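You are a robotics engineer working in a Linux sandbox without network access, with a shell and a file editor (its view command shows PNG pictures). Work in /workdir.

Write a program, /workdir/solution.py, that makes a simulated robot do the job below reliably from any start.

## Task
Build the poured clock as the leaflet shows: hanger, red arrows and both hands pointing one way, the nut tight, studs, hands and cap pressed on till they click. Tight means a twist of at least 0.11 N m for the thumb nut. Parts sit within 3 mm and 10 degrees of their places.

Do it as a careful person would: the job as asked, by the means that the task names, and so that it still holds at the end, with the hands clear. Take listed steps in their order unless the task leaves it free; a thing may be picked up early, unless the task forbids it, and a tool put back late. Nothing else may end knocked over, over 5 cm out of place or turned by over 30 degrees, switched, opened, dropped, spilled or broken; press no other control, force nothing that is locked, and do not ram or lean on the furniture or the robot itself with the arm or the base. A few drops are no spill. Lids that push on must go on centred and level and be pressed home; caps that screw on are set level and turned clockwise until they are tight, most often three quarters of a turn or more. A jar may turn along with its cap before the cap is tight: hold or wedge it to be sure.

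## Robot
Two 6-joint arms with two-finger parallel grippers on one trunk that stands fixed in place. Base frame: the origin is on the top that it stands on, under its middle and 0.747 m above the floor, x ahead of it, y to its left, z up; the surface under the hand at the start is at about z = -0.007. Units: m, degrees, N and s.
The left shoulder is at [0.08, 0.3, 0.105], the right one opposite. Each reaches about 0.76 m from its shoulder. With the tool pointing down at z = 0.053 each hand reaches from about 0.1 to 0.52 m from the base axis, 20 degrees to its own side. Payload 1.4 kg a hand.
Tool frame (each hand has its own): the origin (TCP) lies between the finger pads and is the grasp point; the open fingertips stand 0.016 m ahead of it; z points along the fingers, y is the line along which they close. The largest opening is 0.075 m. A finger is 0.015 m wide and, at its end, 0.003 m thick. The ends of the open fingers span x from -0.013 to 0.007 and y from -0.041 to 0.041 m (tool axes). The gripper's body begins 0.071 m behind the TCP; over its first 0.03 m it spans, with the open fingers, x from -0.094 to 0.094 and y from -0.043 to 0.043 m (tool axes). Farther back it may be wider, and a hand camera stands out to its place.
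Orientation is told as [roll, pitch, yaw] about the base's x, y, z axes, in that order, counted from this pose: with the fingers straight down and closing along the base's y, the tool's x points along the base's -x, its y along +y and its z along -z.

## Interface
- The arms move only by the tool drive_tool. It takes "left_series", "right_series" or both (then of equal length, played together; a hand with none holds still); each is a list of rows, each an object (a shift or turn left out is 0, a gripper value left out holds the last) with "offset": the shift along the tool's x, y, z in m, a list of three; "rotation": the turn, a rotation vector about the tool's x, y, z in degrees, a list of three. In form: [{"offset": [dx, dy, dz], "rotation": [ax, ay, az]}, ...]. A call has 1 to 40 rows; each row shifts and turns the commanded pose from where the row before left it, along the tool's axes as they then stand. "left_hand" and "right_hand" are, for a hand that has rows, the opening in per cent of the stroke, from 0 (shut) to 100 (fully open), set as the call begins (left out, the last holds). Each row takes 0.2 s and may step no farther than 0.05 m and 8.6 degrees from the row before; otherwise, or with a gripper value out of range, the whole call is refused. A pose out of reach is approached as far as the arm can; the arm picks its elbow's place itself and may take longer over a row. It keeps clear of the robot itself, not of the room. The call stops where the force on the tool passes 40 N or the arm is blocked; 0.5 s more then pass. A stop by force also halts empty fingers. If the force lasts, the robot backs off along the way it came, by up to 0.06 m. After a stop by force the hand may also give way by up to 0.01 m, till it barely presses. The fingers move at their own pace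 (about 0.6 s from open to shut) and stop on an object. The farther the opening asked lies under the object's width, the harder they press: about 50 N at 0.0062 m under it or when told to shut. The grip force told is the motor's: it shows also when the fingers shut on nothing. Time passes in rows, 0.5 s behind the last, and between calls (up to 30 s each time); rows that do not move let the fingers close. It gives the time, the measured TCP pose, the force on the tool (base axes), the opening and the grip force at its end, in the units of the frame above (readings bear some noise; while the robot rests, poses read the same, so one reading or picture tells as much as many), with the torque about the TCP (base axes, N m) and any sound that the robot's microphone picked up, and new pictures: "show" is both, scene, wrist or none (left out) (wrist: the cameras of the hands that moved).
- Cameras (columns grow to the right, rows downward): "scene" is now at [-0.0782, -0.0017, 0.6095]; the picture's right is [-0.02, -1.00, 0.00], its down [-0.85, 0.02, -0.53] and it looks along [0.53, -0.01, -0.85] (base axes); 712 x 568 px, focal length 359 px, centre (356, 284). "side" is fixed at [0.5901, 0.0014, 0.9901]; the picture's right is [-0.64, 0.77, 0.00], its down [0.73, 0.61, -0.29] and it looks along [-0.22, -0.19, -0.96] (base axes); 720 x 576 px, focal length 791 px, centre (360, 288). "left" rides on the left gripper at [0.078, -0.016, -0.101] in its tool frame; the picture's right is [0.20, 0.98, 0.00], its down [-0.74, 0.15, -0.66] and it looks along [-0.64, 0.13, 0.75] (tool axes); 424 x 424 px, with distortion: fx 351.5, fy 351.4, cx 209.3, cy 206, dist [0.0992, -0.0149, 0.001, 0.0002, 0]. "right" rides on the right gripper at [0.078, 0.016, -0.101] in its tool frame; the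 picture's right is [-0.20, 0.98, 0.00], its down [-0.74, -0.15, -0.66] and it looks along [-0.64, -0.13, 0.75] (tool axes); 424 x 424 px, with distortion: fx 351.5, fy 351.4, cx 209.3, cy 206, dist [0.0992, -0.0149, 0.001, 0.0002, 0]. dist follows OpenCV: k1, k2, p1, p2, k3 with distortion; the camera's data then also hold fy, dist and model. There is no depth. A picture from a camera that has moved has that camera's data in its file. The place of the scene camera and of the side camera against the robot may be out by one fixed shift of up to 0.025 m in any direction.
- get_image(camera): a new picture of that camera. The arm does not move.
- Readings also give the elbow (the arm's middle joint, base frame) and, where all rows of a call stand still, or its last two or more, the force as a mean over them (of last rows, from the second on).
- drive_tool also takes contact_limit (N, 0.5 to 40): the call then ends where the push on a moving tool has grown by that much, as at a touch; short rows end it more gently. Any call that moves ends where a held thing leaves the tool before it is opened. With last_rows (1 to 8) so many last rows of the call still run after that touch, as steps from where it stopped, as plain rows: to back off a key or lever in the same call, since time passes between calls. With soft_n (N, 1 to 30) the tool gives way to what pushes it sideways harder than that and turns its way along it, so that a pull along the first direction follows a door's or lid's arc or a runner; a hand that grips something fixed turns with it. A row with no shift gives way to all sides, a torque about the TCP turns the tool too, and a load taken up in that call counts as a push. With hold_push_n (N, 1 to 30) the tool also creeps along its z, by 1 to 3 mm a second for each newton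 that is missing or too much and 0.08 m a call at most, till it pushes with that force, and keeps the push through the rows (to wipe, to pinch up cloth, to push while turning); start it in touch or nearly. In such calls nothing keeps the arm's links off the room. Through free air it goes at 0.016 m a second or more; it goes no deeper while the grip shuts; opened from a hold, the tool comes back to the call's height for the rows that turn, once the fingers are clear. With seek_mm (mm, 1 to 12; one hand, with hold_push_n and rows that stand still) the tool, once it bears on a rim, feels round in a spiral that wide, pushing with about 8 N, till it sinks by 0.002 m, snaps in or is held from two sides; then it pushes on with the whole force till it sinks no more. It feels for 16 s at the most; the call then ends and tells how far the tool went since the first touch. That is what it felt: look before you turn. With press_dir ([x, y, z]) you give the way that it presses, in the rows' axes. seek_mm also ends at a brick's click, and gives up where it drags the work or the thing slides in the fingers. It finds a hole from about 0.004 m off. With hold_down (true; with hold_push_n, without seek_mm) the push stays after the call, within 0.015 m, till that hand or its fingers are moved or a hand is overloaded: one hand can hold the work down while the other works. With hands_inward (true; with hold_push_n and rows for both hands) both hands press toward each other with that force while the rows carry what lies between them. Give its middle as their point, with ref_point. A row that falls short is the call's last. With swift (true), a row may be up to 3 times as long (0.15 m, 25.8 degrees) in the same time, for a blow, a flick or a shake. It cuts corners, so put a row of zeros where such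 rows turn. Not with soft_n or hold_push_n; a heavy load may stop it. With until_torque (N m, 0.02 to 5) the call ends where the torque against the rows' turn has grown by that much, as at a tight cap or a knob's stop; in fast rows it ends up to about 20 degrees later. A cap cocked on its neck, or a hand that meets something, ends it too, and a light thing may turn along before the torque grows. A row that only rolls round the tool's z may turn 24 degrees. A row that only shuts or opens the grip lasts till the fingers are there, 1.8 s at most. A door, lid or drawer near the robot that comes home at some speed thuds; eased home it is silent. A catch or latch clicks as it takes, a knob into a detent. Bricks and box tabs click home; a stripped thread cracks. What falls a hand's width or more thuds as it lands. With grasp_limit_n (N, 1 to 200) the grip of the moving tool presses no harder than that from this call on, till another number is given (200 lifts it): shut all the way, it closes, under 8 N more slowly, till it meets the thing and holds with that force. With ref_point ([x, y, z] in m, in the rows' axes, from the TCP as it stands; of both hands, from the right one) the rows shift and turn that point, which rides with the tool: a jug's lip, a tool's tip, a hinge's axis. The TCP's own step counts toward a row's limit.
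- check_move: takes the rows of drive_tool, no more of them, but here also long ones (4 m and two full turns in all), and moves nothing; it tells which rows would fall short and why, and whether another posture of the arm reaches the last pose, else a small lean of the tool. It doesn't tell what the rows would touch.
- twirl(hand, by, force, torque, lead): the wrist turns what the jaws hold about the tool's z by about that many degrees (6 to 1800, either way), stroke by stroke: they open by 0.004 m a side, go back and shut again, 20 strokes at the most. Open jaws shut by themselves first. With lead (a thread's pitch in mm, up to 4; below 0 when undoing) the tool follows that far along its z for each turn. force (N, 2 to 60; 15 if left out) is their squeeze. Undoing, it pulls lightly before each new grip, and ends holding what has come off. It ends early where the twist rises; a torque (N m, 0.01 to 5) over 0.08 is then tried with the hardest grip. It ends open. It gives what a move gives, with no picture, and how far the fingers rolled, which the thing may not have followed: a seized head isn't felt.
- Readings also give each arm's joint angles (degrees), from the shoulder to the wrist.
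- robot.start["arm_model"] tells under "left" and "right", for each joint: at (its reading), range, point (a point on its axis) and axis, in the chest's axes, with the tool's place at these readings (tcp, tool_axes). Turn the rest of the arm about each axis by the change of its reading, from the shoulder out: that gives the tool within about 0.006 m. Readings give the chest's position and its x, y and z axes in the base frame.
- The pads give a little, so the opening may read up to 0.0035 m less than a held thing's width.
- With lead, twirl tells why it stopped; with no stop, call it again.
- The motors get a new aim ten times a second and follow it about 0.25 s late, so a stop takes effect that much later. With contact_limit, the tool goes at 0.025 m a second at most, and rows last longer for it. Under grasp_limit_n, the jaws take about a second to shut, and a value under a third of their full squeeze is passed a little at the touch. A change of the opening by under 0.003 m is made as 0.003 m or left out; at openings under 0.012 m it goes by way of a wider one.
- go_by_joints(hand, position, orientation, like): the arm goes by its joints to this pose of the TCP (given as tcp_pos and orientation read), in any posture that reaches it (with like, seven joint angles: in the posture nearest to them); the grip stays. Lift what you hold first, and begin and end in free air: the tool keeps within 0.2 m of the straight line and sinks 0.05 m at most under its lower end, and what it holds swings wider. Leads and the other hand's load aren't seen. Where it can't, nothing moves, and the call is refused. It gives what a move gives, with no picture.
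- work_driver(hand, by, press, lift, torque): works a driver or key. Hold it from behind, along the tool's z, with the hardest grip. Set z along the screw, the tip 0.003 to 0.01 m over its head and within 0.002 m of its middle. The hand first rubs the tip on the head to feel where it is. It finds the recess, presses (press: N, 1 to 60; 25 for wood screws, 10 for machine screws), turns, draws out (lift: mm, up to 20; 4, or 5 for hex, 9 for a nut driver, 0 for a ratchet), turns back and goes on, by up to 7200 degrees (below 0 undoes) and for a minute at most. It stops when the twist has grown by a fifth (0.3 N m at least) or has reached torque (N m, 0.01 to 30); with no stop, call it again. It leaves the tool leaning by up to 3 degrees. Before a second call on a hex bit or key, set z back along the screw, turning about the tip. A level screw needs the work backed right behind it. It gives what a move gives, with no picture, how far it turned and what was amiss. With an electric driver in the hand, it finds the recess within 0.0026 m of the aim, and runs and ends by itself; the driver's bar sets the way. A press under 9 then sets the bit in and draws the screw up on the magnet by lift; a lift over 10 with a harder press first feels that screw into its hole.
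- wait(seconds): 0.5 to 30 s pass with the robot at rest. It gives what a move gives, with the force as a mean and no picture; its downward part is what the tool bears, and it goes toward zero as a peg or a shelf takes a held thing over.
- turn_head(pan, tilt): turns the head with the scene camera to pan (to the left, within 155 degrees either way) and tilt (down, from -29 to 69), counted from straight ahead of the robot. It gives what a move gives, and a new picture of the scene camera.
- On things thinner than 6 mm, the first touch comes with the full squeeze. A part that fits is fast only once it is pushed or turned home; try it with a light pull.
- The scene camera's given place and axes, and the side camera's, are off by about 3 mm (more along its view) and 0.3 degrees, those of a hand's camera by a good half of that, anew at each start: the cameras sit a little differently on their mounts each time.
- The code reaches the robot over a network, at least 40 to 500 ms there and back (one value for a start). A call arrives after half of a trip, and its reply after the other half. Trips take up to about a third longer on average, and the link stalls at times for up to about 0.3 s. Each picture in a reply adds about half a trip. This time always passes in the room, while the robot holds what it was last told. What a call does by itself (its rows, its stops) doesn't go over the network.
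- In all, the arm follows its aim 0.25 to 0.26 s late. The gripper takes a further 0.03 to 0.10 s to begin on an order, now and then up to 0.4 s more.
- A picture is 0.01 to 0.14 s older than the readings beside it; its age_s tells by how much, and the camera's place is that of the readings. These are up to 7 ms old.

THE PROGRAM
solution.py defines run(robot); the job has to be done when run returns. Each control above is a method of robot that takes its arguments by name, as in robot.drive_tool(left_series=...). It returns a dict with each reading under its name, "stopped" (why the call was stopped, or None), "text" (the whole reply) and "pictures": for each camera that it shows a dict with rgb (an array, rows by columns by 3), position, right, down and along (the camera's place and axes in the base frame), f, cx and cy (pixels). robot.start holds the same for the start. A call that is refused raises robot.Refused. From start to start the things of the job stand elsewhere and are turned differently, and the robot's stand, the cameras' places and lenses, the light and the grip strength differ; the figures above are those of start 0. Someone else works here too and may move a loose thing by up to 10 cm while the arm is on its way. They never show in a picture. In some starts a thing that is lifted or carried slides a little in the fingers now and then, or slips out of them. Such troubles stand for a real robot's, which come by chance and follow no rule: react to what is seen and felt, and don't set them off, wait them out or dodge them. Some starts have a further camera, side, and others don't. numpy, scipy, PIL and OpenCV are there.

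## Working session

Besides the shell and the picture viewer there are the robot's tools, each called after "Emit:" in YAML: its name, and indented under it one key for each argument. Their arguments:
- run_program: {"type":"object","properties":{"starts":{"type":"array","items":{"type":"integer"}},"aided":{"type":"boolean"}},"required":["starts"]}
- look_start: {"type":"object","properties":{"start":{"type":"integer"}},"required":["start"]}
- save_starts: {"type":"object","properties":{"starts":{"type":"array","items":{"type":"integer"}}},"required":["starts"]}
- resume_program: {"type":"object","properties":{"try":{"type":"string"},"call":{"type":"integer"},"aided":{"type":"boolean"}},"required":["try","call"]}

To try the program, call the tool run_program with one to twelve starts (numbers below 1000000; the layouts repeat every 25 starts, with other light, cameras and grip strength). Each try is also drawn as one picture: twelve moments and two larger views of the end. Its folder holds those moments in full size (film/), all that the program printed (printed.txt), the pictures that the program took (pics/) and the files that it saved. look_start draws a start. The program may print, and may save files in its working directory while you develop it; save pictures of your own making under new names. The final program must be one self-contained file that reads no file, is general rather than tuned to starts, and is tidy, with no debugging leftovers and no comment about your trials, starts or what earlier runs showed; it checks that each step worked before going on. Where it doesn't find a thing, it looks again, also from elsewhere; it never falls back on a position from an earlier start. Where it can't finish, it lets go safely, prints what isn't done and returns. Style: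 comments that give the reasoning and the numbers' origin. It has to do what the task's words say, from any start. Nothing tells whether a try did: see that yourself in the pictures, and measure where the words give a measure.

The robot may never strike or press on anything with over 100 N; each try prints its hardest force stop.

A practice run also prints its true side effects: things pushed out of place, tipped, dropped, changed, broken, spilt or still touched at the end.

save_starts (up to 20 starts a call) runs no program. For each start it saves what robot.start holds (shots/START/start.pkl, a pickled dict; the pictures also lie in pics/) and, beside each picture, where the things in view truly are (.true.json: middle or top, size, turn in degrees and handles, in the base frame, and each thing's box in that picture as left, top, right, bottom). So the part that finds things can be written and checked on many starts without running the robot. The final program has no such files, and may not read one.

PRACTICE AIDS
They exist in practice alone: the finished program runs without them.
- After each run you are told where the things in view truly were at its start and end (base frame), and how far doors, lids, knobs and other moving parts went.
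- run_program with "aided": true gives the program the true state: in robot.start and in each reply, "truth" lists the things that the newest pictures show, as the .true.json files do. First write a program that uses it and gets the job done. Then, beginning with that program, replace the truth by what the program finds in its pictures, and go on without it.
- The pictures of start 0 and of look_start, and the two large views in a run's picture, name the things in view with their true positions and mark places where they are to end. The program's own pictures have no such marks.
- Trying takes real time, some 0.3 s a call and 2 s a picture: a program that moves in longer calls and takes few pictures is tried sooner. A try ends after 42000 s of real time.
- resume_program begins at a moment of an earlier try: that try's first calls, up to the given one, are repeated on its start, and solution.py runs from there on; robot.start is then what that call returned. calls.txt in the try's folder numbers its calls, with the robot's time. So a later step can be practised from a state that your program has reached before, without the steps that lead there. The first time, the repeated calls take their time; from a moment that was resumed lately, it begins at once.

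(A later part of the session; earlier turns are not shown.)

```bash
cd /workdir; cat src/i_planning.py
```

```text
# ------------------------------------------------------------------ choosing grips

# For each part: its width between the pads, and the height on it at which it is held.
HOLDS = {"movement": (56, 10.5), "hanger": (22, -1.2), "rubber washer": (24, -0.3),
         "dial": (5, 2.5), "steel washer": (20, -1), "thumb nut": (22.5, 3), "stud": (12, 11),
         "hour hand": (15, 4.8), "minute hand": (15, 4.8), "cap": (12, 6), "board": (24, 14.5)}
TURNS = turn(Z, np.arange(0, 360, 10) * DEG)
REGRASP = 4                             # the cost of setting a part down to take it anew
ASKEW = np.sin(11 * DEG)                # pads that slant more don't square a part up
FAR = 655                               # from an arm's axis, where the usual grips grow unsure
MOST_PULL = 42                          # the board may end 50 mm out of place
RIM_WAY = 38                            # the fingers come at the dial's rim from this far
RIM_DROP = 9.5                          # and this far over it, to keep the lower one off the table


def gap_for(name):
    """The opening with which the fingers go round a part."""
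    return HOLDS[name][0] + (27 if name == "dial" else 11)


def pinch(height, leans):
    """Tool poses that have a point of the z axis 3.5 mm inside the fingers' lowest corner."""
    point = np.zeros(np.shape(leans) + (6,))
    point[..., X], point[..., Z] = np.clip(1.5 + 3 * np.sin(2 * leans), -0.5, 4), FINGER[0, 0] - 3.5
    tools = leaning(0, leans) @ twist(-point)
    tools[..., Z, 3] += height + 2 * np.cos(leans)
    return tools


def grips(name):
    """Tool poses in a part's axes, and their costs when turned about its axis by TURNS."""
    if name == "dial":
        # It is wider than the stroke, so it is pinched at its rim with the hand on its side.
        # Skewed by over 20 degrees, it has its hole at the very edge of the camera's view.
        skews, sides = grid((-20, 0, 20, 30), (-1, 1)).T
        tools = (shift(-68, 0, 2.5) @ leaning(-skews * sides * DEG, np.pi / 2)
                 @ turn(Z, sides * np.pi / 2))
        return tools, np.outer(((skews - 4) / 25) ** 2 + 7 * (skews > 20), np.ones(len(TURNS)))
    tools = pinch(HOLDS[name][1], np.r_[-40:40:4, 40:66:2] * DEG)
    ways = np.zeros(len(TURNS))
    if name in KNOBS:
        # One that has fallen over is taken and set down with the hand leaning opposite ways.
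        # The fingertips' corners then have to stay within both its side and its end.
        leans = np.outer([-1, 1], np.r_[42:66:3, 70:125:10, 129:151:3, 165]).ravel() * DEG
        over = leaning(0, leans)
        corners = apply(over, np.array([[-4, 0, 16.5], [7, 0, 16.5]]))
        over[:, X, 3] = np.sign(leans) * (5.2 - abs(corners[..., X]).max(1))
        over[:, Z, 3] = np.where(abs(leans) < 95 * DEG, HOLDS[name][1] - 4.5 - corners[..., Z].min(1),
                                 SHAPES[name].corners[:, Z].max() - 1 - corners[..., Z].max(1))
        return np.r_[tools, over], np.repeat([0, 2], [len(tools), len(over)])[:, None] + ways
    if name == "movement":
        ways[np.arange(len(TURNS)) % 9 > 0] = np.inf
    elif name == "hanger":              # by its edges, beside the hole or clear of the movement
        ways[1:] = np.inf
        places = [shift(y=y) @ TURNS[way] for y in (4, 41) for way in (9, 27)]
        return (np.concatenate([place @ tools for place in places]),
                np.repeat([0, 0, 1.5, 1.5], len(tools))[:, None] + ways)
    elif name.endswith("hand"):         # one finger would stand over the blade
        ways = 1.2 * (abs(TURNS[:, 0, 0]) > 0.6)
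    return tools, np.tile(ways, (len(tools), 1))


def rim_tip(angle):
    return shift(-75) @ turn(Y, angle) @ shift(75, 0, RIM_DROP)


def attitudes(name, taking):
    """How a grip may be tipped against a part that lies free, with the costs."""
    if name == "dial":                  # so steep that the gripper's body clears the table
        return [(rim_tip(angle), (2 * angle) ** 4) for angle in DEG * np.arange(13, 36, 3)]
    options, middle = [(np.eye(4), 0)], HOLDS[name][1]
    if taking and middle < 3.5:         # off its pedestal, the fingers can't reach below it
        options.append((shift(z=3.5 - middle), 14 if middle < -0.5 else 6))
    if taking and name in PRESSED + ("thumb nut",):
        # Rolled, the hand reaches farther, but may have to take the part anew.
        options += [(shift(z=middle + (angle / 32) ** 2) @ turn(X, angle * DEG) @ shift(z=-middle),
                     3 + (angle / 12) ** 2 + REGRASP * (abs(angle) > 8))
                    for angle in ((-8, 8) if name in KNOBS else np.r_[-44:-7:6, 8:45:6])]
    return options


def on_blade(part, tools):
    """Whether an open finger would stand on the blade of a clock hand."""
    if not part.name.endswith("hand"):
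        return False
    x, y, z = np.moveaxis(apply(tools, finger_points(gap_for(part.name))[:24]), -1, 0)
    return ((abs(x) < 8) & (y > 6) & (z < 1.8)).any(-1)


def topples(lying):
    """A knob that is to lie on its side may be let go of on its edge; it settles by itself."""
    return [(inv(lying) @ shift(z=6 + abs(angle) / 10) @ turn(Y, angle * DEG) @ shift(z=-6) @ lying,
             abs(angle) / 12) for angle in range(-24, 25, 12)]


class Station:
    """A place where a part is taken up or set down, turned by any of TURNS. The part has to
    go straight up or down below the height top, and is let go of under the height end;
    the hand makes for the height aim."""

    def __init__(self, parent, local, tips, top=0.0, end=1.2, aim=-2.0, lying=np.eye(4)):
        self.parent, self.local, self.lying = parent, local, lying
        self.top, self.end, self.aim = top, end, aim
        self.tips, self.tip_costs = (np.array(each) for each in zip(*tips))
        self.poses = local @ TURNS @ lying
        # The hand's heading for [way of the grip, turn of the part].
        steps = np.arange(len(TURNS))
        self.heading = (steps[:, None] * (lying[Z, Z] > 0.5) + steps) % len(TURNS)
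        self.barred = np.zeros(len(TURNS))          # inf where the part can't lie so
        self.onward = np.zeros(len(TURNS))          # the cost of the rest of its way
        self.is_seat = False


class Planner(Finder):
    def awkwardness(self, arm, relief, tools, gap, lift, spare=3 * DEG):
        """Cost of working at these tool poses and up to lift over them; inf if impossible."""
        flat = tools.reshape(-1, 4, 4)
        cost = np.full(len(flat), np.inf)
        # Where the camera or the gripper's back would be under the table, nothing else counts.
        backs = apply(flat, np.array([[100, 0, -90], [-93, 0, -71]]))[..., Z].min(1)
        some = np.flatnonzero(backs > self.table.pose[Z, 3])
        joints = arm.joints_at(np.array([flat[some], raised(flat[some], lift)]))
        room = np.minimum(joint_room(joints), np.nan_to_num(joints[..., 2]) - STRAIGHT).min(0)
        fine = room > spare
        if fine.any():
            flat, joints, room = flat[some[fine]], joints[0, fine], room[fine]
            crowding = relief.crowding(arm, flat, gap)
            cost[some[fine]] = (np.where(crowding >= BLOCKED, np.inf, 0.7 * crowding)
                                + 4 * np.exp((STRAIGHT - joints[:, 2]) / (16 * DEG))
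                                + 2 * np.exp(-room / (5 * DEG)) + 0.1 * (joints[:, 4:] ** 2).sum(1)
                                + 2 * (1 + flat[:, Z, Z]))
        return cost.reshape(tools.shape[:-2])

    def station_costs(self, arm, relief, part, station, tools, spare=3 * DEG):
        """Costs of the grips at a station as [grip, heading, tip]."""
        low = (station.end if station.top else 0) + 2.5 * (part is arm.held)
        tools = raised(station.parent.pose @ station.poses[:, None] @ station.tips
                       @ tools[:, None, None], low)
        gap = gap_for(part.name)
        cost = self.awkwardness(arm, relief, tools, gap, station.top + 10 - low, spare)
        if part.name == "dial":
            cost = np.maximum(cost, self.awkwardness(arm, relief, tools @ shift(z=-RIM_WAY),
                                                     gap, 20, spare))
        if station.is_seat and part.name in PRESSED:
            # To press, the soft wrist is aimed far inward, where the camera would meet the arm's foot.
            cost += np.interp(norm((tools @ arm.camera.local)[..., :2, 3] - arm.axis, axis=-1), (120, 190), (4, 0))
        return cost + station.tip_costs

    def station_of(self, part):
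        """Where the part is now."""
        top = 50 if part.name == "dial" else 0 if part.root is part else 7
        on_movement = part.within(self.kit["movement"])[:3, 3]
        if part.name != "movement" and norm(on_movement[:2]) < 6:
            top = SHAFT[-1][1] - on_movement[Z]
        return Station(part, np.eye(4), attitudes(part.name, True), top, 0)

    def free_spots(self, part):
        """Clear places on the table: between the arms, and in easy reach of each."""
        relief, floor = self.relief(self.arms[0], [part]), self.table.pose[Z, 3]
        room = Relief.CELL * cv2.distanceTransform(np.uint8(relief.heights[0] < floor + 1),
                                                   cv2.DIST_L2, 5)[::5, ::5]
        points = Relief.ORIGIN + 5 * Relief.CELL * np.argwhere(room >= 0)
        room = room.ravel() - norm(part.shape.corners[:, :2], axis=1).max()
        merit, spots = np.where(room > 15, np.minimum(room, 80), -np.inf), []
        for wish in [(280, 0)] * 2 + [(330, 330), (330, -330)] * 2:
            best = np.argmax(merit - 0.25 * norm(points - wish, axis=1))
            spots.append(points[best])
            merit[norm(points - points[best], axis=1) < 110] = -np.inf
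        return spots

    def rests(self, part, seat):
        """Where the part can be set down on its way, to be taken with another grip or hand."""
        tips = attitudes(part.name, False)
        if part.name == "dial":
            return [Station(self.table, raised(self.kit["puck"].within(self.table), 35), tips, 0, 3)]
        if part.name == "hanger":       # it can't be taken off the table, and won't lie on a post
            rest = Station(seat.parent, seat.local, tips, seat.top, seat.end, seat.aim)
            rest.barred[abs(TURNS[:, 0, :2]).max(1) < 0.9] = np.inf
            return [rest]
        if part.name.endswith("washer"):
            return [Station(self.kit["board"], shift(*ON_BOARD[part.name][:2], 18), tips, 7, 3, 0)]
        ways = resting_poses(part)[:1 if tilt_of(part.pose) < 0.7 and part.root.parent is self.table else 2]
        ways = [(ways[0], tips)] + [(lying, topples(lying)) for way in ways[1:]
                                    for lying in (way, way @ turn(Z, np.pi))]
        return [Station(self.table, shift(*spot), tips, lying=lying)
                for spot in self.free_spots(part) for lying, tips in ways]

    def plan(self, part, seats, detour=False):
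        """The stations on the part's way with their onward costs, by value iteration, and
        the best first grip as its cost, its arm and its pose in the part's axes."""
        tools, own = grips(part.name)
        reliefs = [self.relief(arm, [part]) for arm in self.arms]

        def costs(station):             # [arm, grip, heading, tip]
            return np.array([self.station_costs(arm, relief, part, station, tools)
                             for arm, relief in zip(self.arms, reliefs)])

        def carried():                  # [arm, grip, way]
            return own + np.min([(table + station.onward).min(-1)
                                 for station, table in tables.items()], 0)

        here = self.station_of(part)
        poses = TURNS[:, None] @ here.tips @ tools[:, None, None]
        first = costs(here) + np.where(on_blade(part, poses), np.inf, 0)
        tables = {seat: costs(seat).min(-1)[..., seat.heading] for seat in seats}
        if detour or (first + carried()[..., None]).min() > first.min() + REGRASP + 4:
            rests = self.rests(part, seats[0])
            for rest in rests:
                rest.onward[:] = np.inf
                tables[rest] = costs(rest).min(-1)[..., rest.heading]
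            for _ in range(3):
                onward = REGRASP + carried()[..., None]
                for rest in rests:
                    rest.onward = rest.barred + (tables[rest] + onward).min((0, 1, 2))
        total = first + carried()[..., None]

        def likeness(pose):
            return np.exp(-(norm(poses[..., :3, :3] - pose[:3, :3], axis=(3, 4)) / 0.4) ** 2)

        for arm, tool in self.failed:
            total[self.arms.index(arm)] += 3 * likeness(inv(part.pose) @ tool)
        for tries in range(200):        # near the robot, its own check has the last word
            side, grip, way, tip = np.unravel_index(total.argmin(), total.shape)
            arm, tool = self.arms[side], part.pose @ poses[grip, way, tip]
            if total.min() == np.inf or isinstance(part.parent, Arm):
                break
            self.make_way_for(arm)
            around = [shift(*step) for step in circle(12 if tries < 20 else 4, corners=4)] + [shift(z=11)]
            before = shift(z=-RIM_WAY * (part.name == "dial"))
            if arm.allows(arm.joints_at(np.r_[[tool @ before], around @ tool])):
                break
            if arm.opening > gap_for(part.name) + 4:    # the check goes by the present opening
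                arm.set_opening(gap_for(part.name))
                continue
            total[side] += likeness(poses[grip, way, tip])
            total[side, grip, way, tip] = np.inf
        if total.min() == np.inf and len(tables) == len(seats):
            return self.plan(part, seats, detour=True)
        log("plan", part.name, self.arms[side].name, "lean", round(tilt_of(tools[grip] @ DOWN) / DEG), "way", way, "tip", tip, "cost", total.min().round(1), "pick", first.min().round(1), len(tables), "stations")  #dev
        return list(tables), total.min(), arm, inv(part.pose) @ tool

    def plan_scoop(self, knob):
        """Far out, the camera looks so flatly that it tells a knob's distance poorly, and the
        hand may have to roll to reach it. So the knob is taken like a ball, however it lies, with
        the lower finger down at its foot. Gives the arm and the grip, if there is one."""
        rolls, leans = grid(np.arange(-45, 46, 3), np.arange(-42, 58, 3)).T * DEG
        middle = apply(knob.pose, np.array([[0, 0, 9 if knob.name == "stud" else 5]]))[0]
        tools = shift(*middle) @ turn(Z, np.c_[0:360:6] * DEG) @ turn(X, rolls) @ pinch(0, leans)
        gap, foot = gap_for(knob.name), apply(knob.pose, knob.shape.corners)[:, Z].min()
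        rise = foot + 1.3 - apply(tools, finger_points(gap)[:12])[..., Z].min(-1)
        tools[..., Z, 3] += rise
        # The pads widen backward, so too far is better than too short.
        tools[..., :2, 3] += tools[..., :2, Z] * np.clip(1 - rise / 2, 1, 3)[..., None]
        own = (rolls / (12 * DEG)) ** 2 + rise + 3 * abs(tools[..., :3, Y] @ knob.pose[:3, Z])
        costs = np.array([own + self.awkwardness(arm, self.relief(arm, [knob]), tools, gap, 10)
                          for arm in self.arms])
        side, way, tip = np.unravel_index(costs.argmin(), costs.shape)
        log("plan scoop", rolls[tip] / DEG, leans[tip] / DEG, rise[way, tip].round(1), costs.min().round(1))  #dev
        return costs.min() < np.inf and (self.arms[side], inv(knob.pose) @ tools[way, tip])

    def plan_pull(self, part):
        """The arm, its grip on the board's middle bar, and the clear way along the table that
        brings a part on the board nearest to it."""
        board = self.kit["board"]
        arm = min(self.arms, key=lambda arm: norm(part.pose[:2, 3] - arm.axis))
        inward = arm.axis - part.pose[:2, 3]
        others = self.relief(arm, [thing for thing in self.things if thing.root is board])
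        top = apply(board.pose, at_height(grid(range(-90, 91, 10), range(-110, 111, 10)), 6))
        lengths, angles = grid(np.linspace(0, MOST_PULL, 6), np.arange(-60, 61, 15) * DEG).T
        ways = lengths[:, None] * turn(Z, angles + np.arctan2(inward[Y], inward[X]))[:, :3, X]
        touching = top[:, Z] < others.height(top + ways[:, None], 1)
        gains = lengths * np.cos(angles) * (touching <= touching[0]).all(1)
        way = ways[gains.argmax()]
        grips = np.concatenate([shift(x, -30) @ TURNS[side] @ pinch(14.5, np.r_[-40:60:4] * DEG)
                                for x in (-60, -20, 20, 60) for side in (0, 18)])
        tools, gap = board.pose @ grips, gap_for(board.name)
        cost = (self.awkwardness(arm, self.relief(arm), tools, gap, 15)
                + self.awkwardness(arm, others, shift(*way) @ tools, gap, 15))
        log("plan pull", way, gains.max(), cost.min())  #dev
        return gains.max() > 10 and cost.min() < np.inf and (arm, grips[cost.argmin()], way)

    def choose_place(self, arm, stations):
        """The best station for the held part as it truly sits in the fingers, and the pose
        in the axes of the station's parent to which it is brought."""
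        part = arm.held
        grip, relief = inv(part.within(arm)), self.relief(arm)
        ahead = -grip[:2, 3] if part.name == "dial" else [grip[Y, Y], -grip[X, Y]]
        way = round(np.arctan2(ahead[Y], ahead[X]) / (10 * DEG)) % len(TURNS)
        askew = part.name != "dial" and abs(grip[Z, Y]) > ASKEW
        best = np.inf, None, None
        for station in stations:
            if askew and station.is_seat:
                continue
            heading = station.heading[way]
            cost = station.onward[:, None] + self.station_costs(
                arm, relief, part, station, (TURNS[-way] @ grip)[None], 0.3 * DEG)[0, heading]
            step, tip = np.unravel_index(cost.argmin(), cost.shape)
            if cost.min() < best[0]:
                best = (cost.min(), station,
                        station.poses[heading[step]] @ station.tips[tip] @ TURNS[-way])
        return best[1:]

    def seats(self, part):
        """Where the part belongs; a stud may go into any free hole."""
        z, *heights = SEATS[part.name]
        level = [(turn(Y, 10 * DEG * (part.name == "dial")), 0)]    # as tipped as its hole allows
        if part.name == "movement":
            seats = [Station(self.kit["holder"], shift(z=z), level, 6.2, *heights)]
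        elif part.name == "stud":
            holes = [TURNS[k] @ shift(0, 60, z) for k in (0, 9, 18, 27)]
            taken = [stud.local[:2, 3] for stud in self.studs if stud in self.done]
            seats = [Station(self.kit["dial"], hole, level, 4.6, *heights) for hole in holes
                     if all(norm(hole[:2, 3] - other) > 10 for other in taken)]
        else:
            # Screwing the nut down drags these two clockwise by a few degrees.
            ahead = turn(Z, {"hanger": 4, "dial": 3}.get(part.name, 0) * DEG)
            seats = [Station(self.kit["movement"], shift(z=z) @ ahead, level, SHAFT[-1][1] - z, *heights)]
        for seat in seats:
            seat.is_seat = True
            seat.onward[1:] = 0 if part.name in ROUND else np.inf
        return seats
```

```bash
cd /workdir; cat src/j_handling.py
```

```text
# ------------------------------------------------------------------ taking and setting down

GRASP_TOLERANCE = (1.5, 1.5, 1.2)       # about the scatter with which the soft joints come to rest
PUSHES = (2, 8, 14, 20, 25, 29, 32)     # N; push fits take 5 to about 25
MOST_WRIST_TORQUE = 4500                # N mm; it winds the soft wrist up by 26 degrees
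# The heights over their seats at which the small parts can catch.
LEDGES = {name: [top - SEATS[name][0] for _, top in SHAFT] for name in ON_BOARD} | {"stud": [4.4]}
TIGHT = 0.16                            # N m; the task asks for 0.11


class Handler(Planner):
    def above(self, arm, tool, height):
        """The tool raised. At the end of the arm's reach it also comes nearer, close to the
        robot it goes ahead, and failing that it rises less."""
        inward = (arm.axis - tool[:2, 3]) / norm(arm.axis - tool[:2, 3])
        drifts = [*np.outer([0, 0.15, 0.3, 0.6], inward), (0.4, 0), (0.9, 0), -0.9 * inward]
        for share, drift in itertools.product((1, 0.7, 0.4), drifts):
            pose = shift(*np.multiply([*drift, share], height)) @ tool
            joints = arm.joints_at(pose)
            if (joint_room(joints) > DEG and self.walls.crowding(arm, pose[None], 0) < BLOCKED
                    and arm.allows(joints[None])):
                return pose
        return raised(tool, 10)

    def rise(self, arm, straight, more=22):
        clear = self.above(arm, arm.pose, straight + 4)
        arm.follow([*between(arm.pose, clear, 6), *between(clear, self.above(arm, clear, more), 9)],
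                   False)

    def expect(self, arm, *things):
        """Looks, and makes sure of these things or of something that lies on them."""
        seen = self.look(arm)
        for thing in things:
            # On wood, a knob's outline may be too faint to fit.
            if not (any(other is thing or other.rests_on(thing) for other in seen)
                    or thing.name in KNOBS and thing.parent in seen and self.last.cover(thing) > 30):
                raise Trouble(f"the {thing.name} is not seen where it should be")

    def close_in(self, arm, goal, tolerance):
        """Moves and looks until the tool is within the tolerance of goal(). The joints stick
        and slip, so each try is a new draw; the tolerance widens a little with each."""
        for attempt in range(7):
            arm.move(goal())
            self.look(arm)
            miss = goal()[:3, 3] - arm.pose[:3, 3]
            log("   miss", miss)  #dev
            if (abs(miss) < np.multiply(tolerance, 1 + 0.12 * attempt)).all():
                return
            if arm.leant:
                break
        if norm(miss) > 4:
            raise Trouble(f"the {arm.name} hand does not get to where it is sent")

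    @staticmethod
    def holds(arm, part):
        """The pads give, so the opening reads up to 3.5 mm under the width."""
        return -4.2 < arm.opening - HOLDS[part.name][0] < 2.5

    def shut(self, arm, part, force=200):
        arm.set_opening(0, grasp_limit_n=15 if part.name == "rubber washer" else force)
        if arm.opening > HOLDS[part.name][0]:
            arm.set_opening(0)
        if not self.holds(arm, part):
            raise Trouble(f"the fingers did not close on the {part.name}")

    def reach_round(self, part, arm, grip):
        top, gap = self.station_of(part).top, gap_for(part.name)
        self.travel(arm, self.above(arm, part.pose @ grip, max(30, top + 12)), gap + 8)
        self.expect(arm, part.parent if top > 7 else part)      # on the shaft, it stays put
        arm.move(raised(part.pose @ grip, 10), opening=gap)
        self.look(arm)
        self.close_in(arm, lambda: part.pose @ grip, GRASP_TOLERANCE)

    def grasp(self, part, arm, grip):
        self.reach_round(part, arm, grip)
        if rolled := abs((part.pose @ grip)[Z, Y]) > ASKEW:
            # Any higher, and the upper finger would miss; by a knob the lower one rides on the table.
            if part.name in KNOBS:
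                arm.push(part.middle, [(0, 0, -1.2)] * 3)
            else:
                arm.follow([raised(part.pose @ grip, -3.5)], False)
        self.shut(arm, part, 15 if rolled or abs(grip[Z, Y]) > ASKEW else 200)
        if part.root is not part:
            part.root.loosen(doubt(0.3, 0, 0, 0.2))
        # The closing pads push the part to their middle and turn its faces along theirs,
        # unless it jams askew, which keeps them farther apart.
        local = part.within(arm)
        across, middle = local[Y, :3], np.array([*grip[:2, 3] * (part.name == "hanger"),
                                                 max(0, HOLDS[part.name][1])])
        face = np.round(across) if part.name in ("movement", "hanger") else across * [1, 1, 0]
        if arm.opening > HOLDS[part.name][0] - 0.4:
            face = across
        part.hand_over(arm, shift(*middle - across * (local @ [*middle, 1])[Y])
                       @ twist([0, 0, 0, *np.cross(face / norm(face), across)]) @ shift(*-middle))
        part.loosen(doubt(0.4, 0.25, 1, 1))
        arm.held = part

    def take(self, part, arm, grip):
        top = self.station_of(part).top
        self.grasp(part, arm, grip)
        self.rise(arm, top)
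        self.look(arm)
        log("   in hand", untwist(grip @ part.within(arm)) * [1, 1, 1, 57, 57, 57])  #dev

    def pull_board(self, arm, grip, way):
        """Slides the board along the table, slowly, as the clock hands lie loose on it."""
        board = self.kit["board"]
        self.reach_round(board, arm, grip)
        self.shut(arm, board, 7)
        self.pulled, start = True, arm.pose
        arm.move(shift(*way) @ start, 2.5, free=False, opening=0, grasp_limit_n=25)
        board.hand_over(self.table, shift(*(inv(board.pose) @ (arm.pose - start))[:2, 3]))
        board.loosen(doubt(3, 0, 0, 3))
        arm.follow([arm.pose], False)           # else the arm would spring on as it lets go
        arm.set_opening(gap_for(board.name))
        self.rise(arm, 15)
        self.locate(board)

    @staticmethod
    def rocking(dial):
        """The dial's rim is taken with the hand pitched, and the closing fingers rock it up
        over the puck's far edge, 113 mm away. Gives the shift with which the hand follows."""
        normal = dial[:3, Z]
        sine = norm(normal[:2])
        return 113 * np.r_[normal[:2] / sine * (1 - normal[Z]), sine] - RIM_DROP * normal

    def take_dial(self, dial, arm, grip):
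        self.travel(arm, dial.pose @ grip @ shift(z=-RIM_WAY), gap_for("dial"))
        self.expect(arm, dial)
        self.close_in(arm, lambda: dial.pose @ grip @ shift(z=10 - RIM_WAY), 2)
        self.close_in(arm, lambda: dial.pose @ grip, 1.8)
        normal = grip[:3, Y] * np.sign(grip[Z, Y])
        ahead = turn(Z, np.arctan2(normal[Y], normal[X]))
        dial.put(arm, inv(grip) @ ahead @ rim_tip(np.arccos(normal[Z])) @ inv(ahead), doubt(3, 0.7, 1, 2.5))
        arm.held = dial
        half = shift(*self.rocking(dial.pose) / 2)
        start = arm.pose
        arm.move(half @ start, 10, opening=14)
        arm.move(half @ half @ start, 10, opening=0, grasp_limit_n=200)     # before it can slide off
        self.shut(arm, dial)
        self.kit["puck"].loosen(doubt(2))
        self.rise(arm, 0)
        self.look(arm)

    def lower(self, arm, station, place):
        """Feeds the held part down to place(). The holes have tenths of a millimetre to spare,
        less than the arm can aim; so a part that catches is eased in, or lifted and set again."""
        part, bias = arm.held, np.zeros(3)

        def tool(height):
            return shift(*bias) @ raised(place(), height) @ inv(part.within(arm))

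        def offset():
            self.look(arm)
            log("   off", (part.pose - place())[:3, 3])  #dev
            return (part.pose - place())[:3, 3]

        self.close_in(arm, lambda: tool(station.top + 5), (1.2, 1.2, 2.5))
        off, caught = (part.pose - place())[:3, 3], False
        for _ in range(16):
            target = max(station.aim, off[Z] - (6 if caught else 9))
            heights = np.arange(target, max(off[Z], target + 1) + 4 * caught, 2.5)[::-1]
            if caught:
                heights = [off[Z] + 5] * 2 + [*heights]
            arm.follow([tool(height) for height in heights], False)
            off = offset()
            bias = np.clip(bias - 0.3 * off * [1, 1, 0], -2.5, 2.5)
            caught, ledge = off[Z] > target + 3, off[Z]
            # If it looks centred, the error lies along the line of sight.
            sight = (part.pose - arm.camera.pose)[:3, 3]
            ways = [sight, -sight] if norm(off[:2]) < 0.8 else [-off, off] if norm(off[:2]) < 2 else [-off]
            for way in ways:
                if caught and off[Z] > station.end and not arm.clicked:
                    self.ease_in(arm, np.arctan2(way[Y], way[X]))
                    log("   off ~")  #dev
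                    off = offset()
                    caught = off[Z] > ledge - 1.5
            sunk = part.name == "stud" and ledge > max(target + 5, off[Z] + 2.3)    # past its one edge
            if off[Z] <= station.end and target < station.aim + 2 or sunk or arm.clicked:
                if norm(off[:2]) > (4 if part.name in KNOBS + ("movement",) else 8):
                    raise Trouble(f"the {part.name} went down beside its place")
                return
            # A picture tells little of a small part's distance; the edge that it rests on does.
            miss = min(np.subtract(LEDGES.get(part.name, [99]), off[Z]), key=abs)
            if caught and station.is_seat and abs(miss) < 2.8:
                part.hand_over(arm, inv(part.pose) @ shift(*miss * sight[Z] * sight / (sight @ sight)) @ part.pose)
                log("   off ledge", round(miss, 1))  #dev
        raise Trouble(f"the {part.name} does not go into its place")

    def set_down(self, arm, local):
        """Lowers the held part until the table holds the arm back; a picture of the bare top
        does not tell its height."""
        part = arm.held

        def tool(height):
            return raised(self.table.pose @ local, height) @ inv(part.within(arm))

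        self.close_in(arm, lambda: tool(8), 3)
        for height in range(1, -16, -3):
            arm.follow([tool(height)], False)
            if arm.pose[Z, 3] > tool(height)[Z, 3] + 4:
                pose, slopes = part.seen_from(self.table)
                log("   touch", round(pose[Z, 3] - local[Z, 3], 1))  #dev
                self.belief.update(pose[Z:3, :3] @ slopes[:3], (local - pose)[Z:3, 3])
                return arm.follow([raised(arm.pose, -1.5)], False)
        raise Trouble(f"the {part.name} does not meet the table")

    def lay_aside(self, arm):
        """Lays the held part on a clear spot, just as it hangs from the fingers. These point
        down, or for the dial nearly ahead."""
        part, spot = arm.held, self.free_spots(arm.held)[2 + (arm.side < 0)]
        tool = DOWN
        if part.name == "dial":
            tool = leaning(0, 65 * DEG) @ turn(Z, np.pi / 2 * np.sign(part.within(arm)[Y, Z]))
        lowest = apply(tool, np.r_[arm.load, finger_points(arm.opening) + [0, 0, 2]])[:, Z].min()
        middle = apply(tool, arm.load).mean(0)
        tool = self.table.pose @ shift(*spot - middle[:2], -lowest) @ tool
        self.travel(arm, raised(tool, 30))
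        self.set_down(arm, inv(self.table.pose) @ tool @ part.within(arm))
        arm.held = None
        part.hand_over(self.table)
        arm.set_opening(gap_for(part.name))
        self.rise(arm, 30)

    @staticmethod
    def ease_in(arm, heading):
        """Slides a part over the edge it has caught on, tipped so that one side dips in and
        stops it at the right place, and levels it there. A peg dips its front, a ring its back."""
        part = arm.held
        if part.name == "movement":             # corner first
            corner = yaw_of(part.pose) + np.pi / 4
            heading = corner + np.pi / 2 * round((heading - corner) / (np.pi / 2))
        ahead, across = turn(Z, heading)[:3, :2].T
        tip = (4 if part.name in ("movement", "stud") else -4) * DEG
        force, tipped, twisted = np.array([[0, 0.7, 1.4, 1.8, 1.8, 1.4, 1.2, 1.2, 1.2, 1.2, 0.5, 0],
                                           [0.6, 1, 1, 1, 1, 0.5, 0, 0, 0, 0, 0, 0],
                                           [0, 0, 0, 0, 0, 2, 2, 0.7, -0.7, -2, 0, 0]])[..., None]
        arm.push(part.pose[:3, 3], force * ahead - [0, 0, 4], tipped * tip * across + twisted * [0, 0, DEG])

    def press(self, arm):
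        """Pushes the held part down with a slight wobble, ever harder, until it clicks."""
        wobble = 1.2 * DEG * np.array([[1, 0, 0], [0, 1, 0], [-1, 0, 0], [0, -1, 0], [0, 0, 0]])
        point, start, force = arm.held.pose[:3, 3], arm.joints, 2
        # The studs' holes lie outside the holder's posts, so the clock would tip. A push toward
        # the middle sets the movement against the far bracket, where friction then locks it.
        inward = 3.5 / 60 * (self.kit["dial"].pose[:3, 3] - point) * [1, 1, 0]
        lever = norm((link_poses(arm.side, start)[3][:3, 3] - point)[:2])
        with contextlib.suppress(Stopped):
            for harder in PUSHES:
                if not arm.clicked and harder * lever < MOST_WRIST_TORQUE:
                    forces = inward - np.outer(np.linspace(force, harder, 5), [0, 0, 1])
                    arm.push(point, forces, wobble, start)
                    force = harder
        log("   press", force, arm.clicked, round(lever))  #dev
        arm.drive(np.linspace(arm.aim, start, 5)[1:])
        if arm.clicked:
            self.done.append(arm.held)

    def put(self, arm, station, local):
        part = arm.held
        if not station:
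            self.lay_aside(arm)
            raise Trouble(f"the {part.name} suits no place as it was held")
        if part.name == "dial" and not station.is_seat:
            local = shift(*self.rocking(local)) @ local

        def place():
            return station.parent.pose @ local

        self.travel(arm, self.above(arm, raised(place(), station.top + 6) @ inv(part.within(arm)), 14))
        self.expect(arm, *[] if station.parent is self.table else [station.parent.root])
        arm.clicked = False
        if station.parent is self.table and part.name != "dial":
            self.set_down(arm, local)
        else:
            self.lower(arm, station, place)
        if station.is_seat and part.name in PRESSED:
            self.press(arm)
        self.let_go(arm, station)

    def let_go(self, arm, station):
        part, arm.held = arm.held, None
        part.hand_over(station.parent)
        if part.name != "dial":
            arm.set_opening(gap_for(part.name) + 2)
            self.rise(arm, station.top, 28)
        else:
            if station.is_seat:
                arm.set_opening(29)     # the lower finger just clears the holder's posts
            else:
                # The soft wrist gives way first, so the dial is level before it can slide off.
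                arm.move(shift(*-self.rocking(part.pose)) @ arm.pose, 8, free=False)
                arm.set_opening(13)
                arm.set_opening(gap_for("dial"))
            self.back_out(arm)
            self.rise(arm, 0, 50)
        self.settle(part, station, arm)

    @staticmethod
    def back_out(arm):
        """Draws the lower finger from under the dial; if it rose, it would lever the clock up."""
        arm.move(shift(*-RIM_WAY * arm.pose[:2, Z] / norm(arm.pose[:2, Z]), -1) @ arm.pose, 6, free=False)

    def settle(self, part, station, arm):
        """Finds where a part that was let go of has come to rest: in place, or caught over it."""
        spin = turn(Z, yaw_of(inv(station.local) @ part.local @ inv(station.lying)))
        yaw = 0 if part.name in ROUND and station.is_seat else 3
        caught = station.parent, part.local, doubt(1, 2, 3, yaw)
        part.put(station.parent, station.local @ spin @ station.lying,
                 doubt(0.35 if station.top else 2, 0.3, 0.3, yaw, station.lying))
        part.root.loosen(doubt(0.3, 0, 0, 0.2, part.root.local))
        if station.is_seat and part.name.endswith("washer"):
            self.look(arm)              # it was seen going down round the shaft, and can't leave it
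        elif part.name in KNOBS and not station.is_seat:
            self.locate(part)
        elif not self.confirm(part, arm):
            if not (self.last and self.try_poses(self.last, part, [caught])[0] > 0):
                raise Trouble(f"the {part.name} is not seen where it was set down")

    def strokes(self, point, opening, without):
        """The arm that can turn farthest about the vertical through a point, and its tool's
        poses about that point, counter-clockwise and 8 degrees apart."""
        best = 0, None, None
        for arm in self.arms:
            relief = self.relief(arm, without)
            for lean in (0, 10, -10, 20, 30, 40):
                tools = turn(Z, np.arange(0, 720, 8) * DEG) @ pinch(1.5, lean * DEG)
                cost = self.awkwardness(arm, relief, shift(*point) @ tools, opening, 8)
                ends = np.flatnonzero(np.isinf(cost))
                for first, last in zip(ends + 1, ends[1:]):
                    merit = (1 / (1 + 0.1 * cost[first:last])).sum()
                    if last - first > 3 and merit > best[0]:
                        best = merit, arm, tools[first:last]
        if not best[0]:
            raise Trouble("no hand can turn there")
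        return best[1:]

    def align_dial(self, least):
        """Turns the loose dial on the shaft with the open fingertips, unless its arrow is
        between that angle and 6 degrees counter-clockwise of the movement's. Gives the angle."""
        dial, movement = self.kit["dial"], self.kit["movement"]
        for attempt in range(4):
            angle = yaw_of(dial.within(movement))
            log("   spin", round(angle / DEG, 1)), log_truth(dial)  #dev
            if least < angle < 6 * DEG:
                break
            arm, tools = self.strokes(raised(dial.pose, 5)[:3, 3], 72, [dial])
            span = 8 * DEG * (len(tools) - 2)
            # The fingers slip a little, so each try goes farther.
            swing = np.clip(2 * DEG - angle - np.sign(angle) * (1 + 2 * attempt) * DEG, -span, span)
            first = turn(Z, -swing / 2) @ tools[len(tools) // 2]

            def tool(height=5):
                return shift(*raised(dial.pose, 5 + height)[:3, 3]) @ first

            self.travel(arm, self.above(arm, tool(0), 45), 72)
            self.expect(arm, dial)
            self.close_in(arm, tool, (1.5, 1.5, 2.5))
            arm.move(tool(-3), 3)
            top, force = raised(dial.pose, 5)[:3, 3], [0, 0, -7]
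            arm.push(top, np.outer([0.5, 1, 1], force))         # now both fingers bear
            angles = np.r_[np.linspace(0, swing, 3 + int(abs(swing) / (6 * DEG))), [swing] * 3]
            shares = [1] * (len(angles) - 2) + [0.5, 0]
            arm.push(top, np.outer(shares, force), np.outer(angles, [0, 0, 1]))
            dial.hand_over(dial.parent, turn(Z, 0.7 * swing))
            dial.loosen(doubt(yaw=5))
            self.rise(arm, 30)
            if not self.confirm(dial):
                raise Trouble("the dial's arrow is not seen")
        if abs(angle := yaw_of(dial.within(movement))) > 7 * DEG:
            raise Trouble("the dial does not follow the fingers")
        return angle

    def tighten(self):
        """Screws the nut down in strokes about the true vertical, until two strokes in a row
        end on its torque. It has 6 mm to go with a pitch of 1 mm."""
        nut, movement, dial = (self.kit[name] for name in ("thumb nut", "movement", "dial"))
        gap = gap_for(nut.name)
        arm, tools = self.strokes(raised(movement.pose, NUT_DOWN + 3.5)[:3, 3], gap, [nut])
        turned, stops, back, limit = 0, 0, None, -4.5 * DEG

        def grips(height):
            return shift(*raised(nut.pose, 3.5 + height)[:3, 3]) @ tools

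        while turned < 12 * 360:
            if back is None:
                self.travel(arm, self.above(arm, grips(0)[-1], 35), gap)
            else:
                arm.follow([*between(arm.pose, grips(6)[back]), *grips(6)[back:]], False)
            self.expect(arm, movement.root)
            drift, height = yaw_of(dial.within(movement)), nut.within(movement)[Z, 3] - NUT_DOWN
            log("   stroke", turned, stops, f"height {height:.1f} drift {drift / DEG:.1f}"), log_truth(nut, dial)  #dev
            if stops >= 2 and height < 1.5:
                return self.rise(arm, 30)
            if drift < limit and not stops and height > 0.5:    # the loose dial creeps along
                self.rise(arm, 30)
                limit = min(limit, self.align_dial(-2 * DEG) - DEG)
                turned, back = turned + 200, None
                continue
            self.close_in(arm, lambda: grips(0)[-1], (1.5, 1.5, 1.5))
            self.shut(arm, nut, 7)      # slowly: a jerk would turn the movement under the dial
            arm.drive([arm.aim], 0, grasp_limit_n=200)
            # A light push starts the thread; near the end short rows keep the stop gentle.
            way = grips(-4 if height > 4.5 else -2.5)[::-1]
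            if height < 1.5:
                way = np.concatenate([between(*ends, turn_step=4.5 * DEG) for ends in zip(way, way[1:])])
            try:
                arm.follow(way, False, until_torque=TIGHT)
                stops = 0
            except Stopped as stop:
                stops += "torque" in str(stop)
            arm.set_opening(gap)
            back = norm(tools[:, :3, :3] - arm.pose[:3, :3], axis=(1, 2)).argmin()
            angle = 8 * (len(tools) - 1 - back)
            turned += max(angle, 100)
            nut.hand_over(movement, shift(z=-np.clip(height, 0, angle / 360)))
            nut.loosen(doubt(0.05, 0.3))
            dial.loosen(doubt(0.1, 0, 0, 1))
            movement.loosen(doubt(0.3))
        raise Trouble("the thumb nut does not get tight")
```

```bash
cd /workdir/runs/080_start78; n=$(grep -n TROUBLE log.txt | head -1 | cut -d: -f1); grep -n TROUBLE log.txt; sed -n "$((n-42)),$((n+22))p" log.txt | cut -c1-210
```

```text
625:TROUBLE the stud is not seen where it was set down
730:TROUBLE the stud is nowhere to be seen
780:TROUBLE the stud is nowhere to be seen
840:TROUBLE the stud is nowhere to be seen
   p162:  stud(48 0.83 0.4 m0.8) stud(50 0.86 0.4 m0.5) boar(26 1.00 0.8 m3.9) hour!(18 0.72 0.4 m1.5)
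   miss [ 1.04 -0.16 -0.35]
  c442 r 3r at [ 683.2 -190.8   24.5] lag [ 0.2  1.  -0.4] F [-3. -0.  0.] op 10.4 {'grasp_limit_n': 200, 'right_hand': 0.0}  
  c443 r 5r at [ 684.  -190.6   51.1] lag [ 0.1  1.9 -1. ] F [-4. -0. -1.] op 10.4   
   p163:  stud!(36 0.49 0.3 m2.4) stud!(33 0.39 0.8 m0.9)
   in hand [-0.63 -0.   -2.21 -0.    0.14 -0.15]
   TRUE stud [ 681. -193.   29.] z [22. 37.] yaw 171.0 tilt 2 | est [ 687.9 -190.7   32.4] yaw 0.1 tilt 0.4
== held stud call 444 real 1141s cpu 53s
  c447 r 16r at [ 269.2 -175.8   80.7] lag [ 0.1 -1.2  2.1] F [ 1. -0.  0.] op 10.4   
   p164:  dial(266 0.97 0.9 m2.1) boar(182 0.87 0.8 m0.8) hold!(80 0.46 0.5 m2.8) stud!(50 0.44 0.7 m0.9) stud!(36 0.37 0.7 m2.3) thum!(37 0.78 0.1 m0.4) thum!(37 0.78 0.1 m0.3) hour(32 0.91 0.5 m0.2) stud(32 0
  c449 r 3r at [ 268.5 -176.9   66. ] lag [2.1 0.6 0.5] F [ 1.  0. -0.] op 10.4   
   p165:  dial(222 0.97 0.8 m0.7) boar(143 0.85 0.8 m0.8) hold(110 0.61 0.7 m3.5) stud!(41 0.61 0.3 m2.2) stud!(35 0.39 0.7 m1.5) hour(32 0.97 0.4 m0.5) stud(31 0.94 0.0 m0.7) stud(31 0.94 0.0 m0.6) minu!(21 0.
   miss [2.36 1.41 2.07]
  c451 r 2r at [ 270.5 -175.3   67.9] lag [2.3 1.4 2.3] F [-1. -0. -1.] op 10.4   
   p166:  dial(229 0.93 0.8 m1.1) boar(146 0.90 0.8 m0.4) hold!(84 0.58 0.7 m2.7) stud!(42 0.60 0.2 m2.4) stud!(35 0.42 0.7 m1.6) hour(33 0.91 0.4 m0.5) stud(31 1.00 0.0 m0.6) thum!(25 0.64 0.2 m0.5) minu(22 0.
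   miss [ 0.24 -0.56 -0.04]
  c453 r 5r at [ 269.4 -175.9   59. ] lag [ 1.5  0.3 -1. ] F [-1. -0.  2.] op 10.4   
   p167:  dial(199 0.89 0.6 m1.8) hold!(126 0.58 0.7 m2.7) boar(105 0.87 0.5 m0.8) stud(39 0.67 0.7 m1.0) stud!(21 0.44 1.0 m0.7) hour(31 0.94 0.3 m0.3) stud(32 0.94 -0.0 m1.6) stud(32 0.94 -0.0 m2.0) thum(18 0
   off [-1.95 -0.46 -0.04]
  c455 r 3r at [ 272.1 -175.    59.2] lag [ 0.5 -0.2 -3.2] F [-2.  0.  3.] op 10.4   
   p168:  dial(196 0.93 0.6 m2.2) hold(126 0.63 0.7 m2.0) boar(109 0.83 0.5 m2.6) boar(102 0.85 0.6 m1.6) stud!(26 0.54 1.0 m0.6) stud!(22 0.53 1.0 m0.8) stud!(30 0.50 -0.0 m1.1) stud!(30 0.83 -0.0 m2.2) hour(2
   off [ 0.25  0.11 -0.24]
  c457 r 5r at [ 275.6 -186.    59.1] lag [-1.2 -1.2 -0.4] F [-2. -2. -0.] op 10.4   
  c458 r 5r at [ 274.3 -185.6   58.6] lag [-13.5  -6.4 -13.5] F [-2.  1.  8.] op 10.4   
  c459 r 5r at [ 273.5 -185.8   58.1] lag [-26.9 -11.8 -25.2] F [-2.  0. 14.] op 10.4   
  c460 r 5r at [ 271.9 -187.3   55.6] lag [-40.4 -16.7 -33.8] F [-0.  2. 16.] op 10.4   
  c461 r 5r at [ 271.1 -188.2   54.7] lag [-52.5 -21.3 -41. ] F [-1. -1. 22.] op 10.4   
  c462 r 5r at [ 269.9 -189.2   53.6] lag [-62.  -24.9 -45.7] F [-0.  1. 24.] op 10.4   
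  c463 r 5r at [ 269.9 -189.3   53.4] lag [-70.  -28.3 -49.2] F [ 1.  1. 27.] op 10.4   
   press 32 False 92
  c464 r 4r at [ 276.4 -179.3   58.6] lag [-3.2  6.7  2.7] F [ 0. -2. -0.] op 10.4   
  c465 r 3r at [ 275.4 -176.2   57.6] lag [-3.6  1.5  1.3] F [-0.  0.  0.] op 24.4 {'right_hand': 33.333333333333336}  
  c468 r 7r at [ 276.  -177.7   94. ] lag [1.1 1.9 3.8] F [-2. -1. -1.] op 24.4   
   p169:  dial(278 0.96 0.9 m2.1) boar(236 0.89 0.7 m2.1) thum(63 0.94 0.2 m1.2) stud!(45 0.56 0.7 m2.6) stud!(48 0.50 0.7 m3.1) hold(35 0.83 0.3 m1.1) stud(30 0.93 0.2 m1.0) hour(33 0.91 0.4 m0.2) move!(34 0.6
  c471 r 13r at [ 260.6 -170.5   92.3] lag [0.9 0.2 0.2] F [-1. -1. -1.] op 75.0 {'right_hand': 100.0}  
   p170:  dial(181 0.92 0.9 m1.7) boar(99 0.99 0.8 m2.6) hold(90 0.74 0.7 m1.2) thum(82 0.95 0.9 m0.9) stud!(37 0.35 0.5 m2.0) stud!(37 0.41 0.5 m1.6) move(35 0.94 0.5 m0.5) stud(26 1.00 0.7 m1.2) stud(27 0.96 
  c474 r 7r at [ 252.6 -190.1   87.6] lag [-1.  -0.4 -0.3] F [1. 1. 1.] op 75.0 {'right_hand': 100.0}  
   p171:  dial(237 0.91 0.9 m1.5) boar(161 0.93 0.5 m1.1) thum(74 0.93 0.8 m0.5) hold(68 0.69 0.7 m0.7) stud!(40 0.40 0.6 m3.0) stud!(40 0.42 0.6 m2.7) cap(33 1.00 0.4 m1.4) stud(32 1.00 0.5 m0.4) minu(32 0.91 
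  c477 r 14r at [ 274.8 -180.2   95.2] lag [-0.5 -0.5 -3.2] F [ 1. -0.  1.] op 75.0 {'right_hand': 100.0}  
   p172:  dial(114 0.96 1.0 m0.8) thum(93 0.84 0.9 m3.2) puck(59 0.75 0.9 m0.8) puck(59 0.73 0.9 m0.6) hold!(49 0.41 0.7 m1.7) move(41 0.98 0.5 m1.1) stud!(34 0.38 0.6 m1.2) stud!(34 0.32 0.6 m0.8) stud(38 0.89
  c479 r 15r at [ 265.3 -164.8   90.1] lag [0.9 1.  0.1] F [-0. -1.  0.] op 75.0 {'right_hand': 100.0}  
   p173:  dial(324 0.94 0.9 m0.9) boar(182 0.97 0.9 m1.1) hold!(123 0.54 0.6 m1.0) thum(70 0.94 0.7 m1.0) stud!(38 0.42 0.4 m2.7) stud!(38 0.55 0.4 m2.3) stud(25 0.88 0.5 m0.4) hour(28 0.96 0.7 m0.3) stud!(21 0
TROUBLE the stud is not seen where it was set down
== trouble call 480 real 1211s cpu 57s
  c481 r 3r at [ 265.6 -166.1   90.3] lag [1.1 1.8 2. ] F [-0.  0. -1.] op 75.0 {'right_hand': 100.0}  
  c482 r 11r at [ 265.9 -167.   149.9] lag [0.3 0.6 1.5] F [-1. -1. -1.] op 75.0   
  c483 r 3r at [ 285.3 -150.7  147.4] lag [1.7 1.4 0.6] F [-1. -0.  0.] op 75.0   
  c484 r 5r at [ 273.8 -218.5  148.7] lag [-2.6 -1.8  0.2] F [1. 0. 0.] op 75.0 {'right_hand': 100.0}  
   p174:  dial(291 0.96 0.9 m0.4) boar(269 1.00 0.8 m1.5) hold(146 0.62 0.7 m1.8) thum(72 0.93 0.9 m1.0) hour(38 0.89 0.8 m0.5) stud!(34 0.29 0.3 m1.5) stud!(34 0.26 0.3 m1.8) stud(26 0.92 0.7 m0.3) stud(25 1.0
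  c486 r 3r at [ 273.  -218.6  148.6] lag [-1.7 -1.2  0.3] F [ 1. -0.  1.] op 75.0 {'right_hand': 100.0}  
   p175:  dial(291 0.96 0.9 m1.1) boar(268 0.99 0.8 m1.7) hold(148 0.72 0.7 m1.7) thum(69 0.94 0.9 m0.5) hour(37 0.92 0.9 m0.4) stud!(34 0.41 0.3 m2.2) stud!(34 0.50 0.3 m2.2) stud(29 0.97 0.7 m0.7) stud(25 0.9
  c488 r 4r at [ 269.7 -178.1   96.7] lag [ 0.5 -0.1 -4.5] F [0. 1. 1.] op 75.0 {'right_hand': 100.0}  
   p176:  dial(285 0.96 0.9 m0.5) hold(114 0.72 0.7 m1.6) boar(97 0.99 0.8 m0.4) thum(53 0.96 0.9 m0.6) stud!(37 0.27 0.5 m2.5) stud!(17 0.34 0.9 m0.9) stud(27 0.96 0.6 m0.3) cap(20 1.00 0.5 m0.8) stud(16 0.94 
  c491 r 8r at [ 251.2 -190.    90. ] lag [ 0.8 -0.1 -2.6] F [-0. -0.  1.] op 75.0 {'right_hand': 100.0}  
   p177:  dial(239 0.95 0.9 m0.5) boar(166 0.89 0.5 m0.9) thum(73 0.96 0.9 m0.2) hold(68 0.68 0.7 m0.9) stud!(37 0.32 0.5 m0.3) stud!(35 0.46 0.9 m2.0) stud(31 0.97 0.4 m0.3) cap(31 1.00 0.5 m0.4) minu(30 1.00 
  c494 r 14r at [ 274.6 -181.5   91.8] lag [0.1 1.  0.3] F [-1. -1. -1.] op 75.0 {'right_hand': 100.0}  
   p178:  dial(112 0.98 0.9 m0.6) thum(91 0.84 0.9 m2.6) puck(60 0.70 0.9 m1.6) puck(60 0.70 0.9 m0.7) move(45 0.89 0.5 m0.8) hold(45 0.67 0.7 m1.4) stud!(40 0.38 0.6 m1.0) stud!(31 0.63 0.8 m2.2) stud(38 0.95 
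  c496 r 15r at [ 265.6 -163.8   91.7] lag [ 0.8  0.2 -1.4] F [-1. -0.  1.] op 75.0 {'right_hand': 100.0}  
   p179:  dial(330 0.94 0.9 m0.8) boar(180 0.99 0.9 m0.7) hold(120 0.67 0.5 m1.0) thum(66 0.94 0.7 m0.5) stud!(42 0.36 0.4 m2.1) stud!(18 0.30 1.0 m1.3) stud(27 0.96 0.5 m0.3) hour(24 1.00 0.6 m0.4)
  c499 r 6r at [ 252.1 -197.7  141.7] lag [1.2 0.7 2.4] F [-1. -0. -1.] op 75.0 {'right_hand': 100.0}  
   p180:  dial(336 0.92 0.9 m1.0) hold(177 0.63 0.8 m1.6) boar(97 1.00 0.8 m1.1) thum(66 0.91 0.9 m0.4) cap(29 1.00 0.6 m0.8) stud(24 0.92 0.7 m0.1) move(23 0.91 0.5 m0.3)
  c502 r 11r at [ 387.6 -290.9   55.5] lag [-0.5 -0.6 -1.5] F [-4.  1. -1.] op 75.0 {'right_hand': 100.0}  
   p181:  boar(212 0.98 0.9 m1.1) dial(72 0.85 0.8 m2.7) hold!(50 0.52 0.6 m0.8) hold(50 0.84 0.5 m1.1)* stud!(40 0.62 0.7 m2.0) stud!(41 0.66 0.7 m1.1)
  c505 r 11r at [ 255.9 -228.8   95.6] lag [-1.2  1.3 -0.4] F [1. 1. 1.] op 75.0 {'right_hand': 100.0}  
   p182:  dial(270 0.90 0.9 m1.5) hold(168 0.75 0.7 m2.2) boar(102 1.00 0.8 m3.5) thum(72 0.93 0.9 m0.8) stud(28 0.93 0.7 m1.1) move(26 0.81 0.5 m0.2) stud(26 0.88 0.7 m1.0)
```

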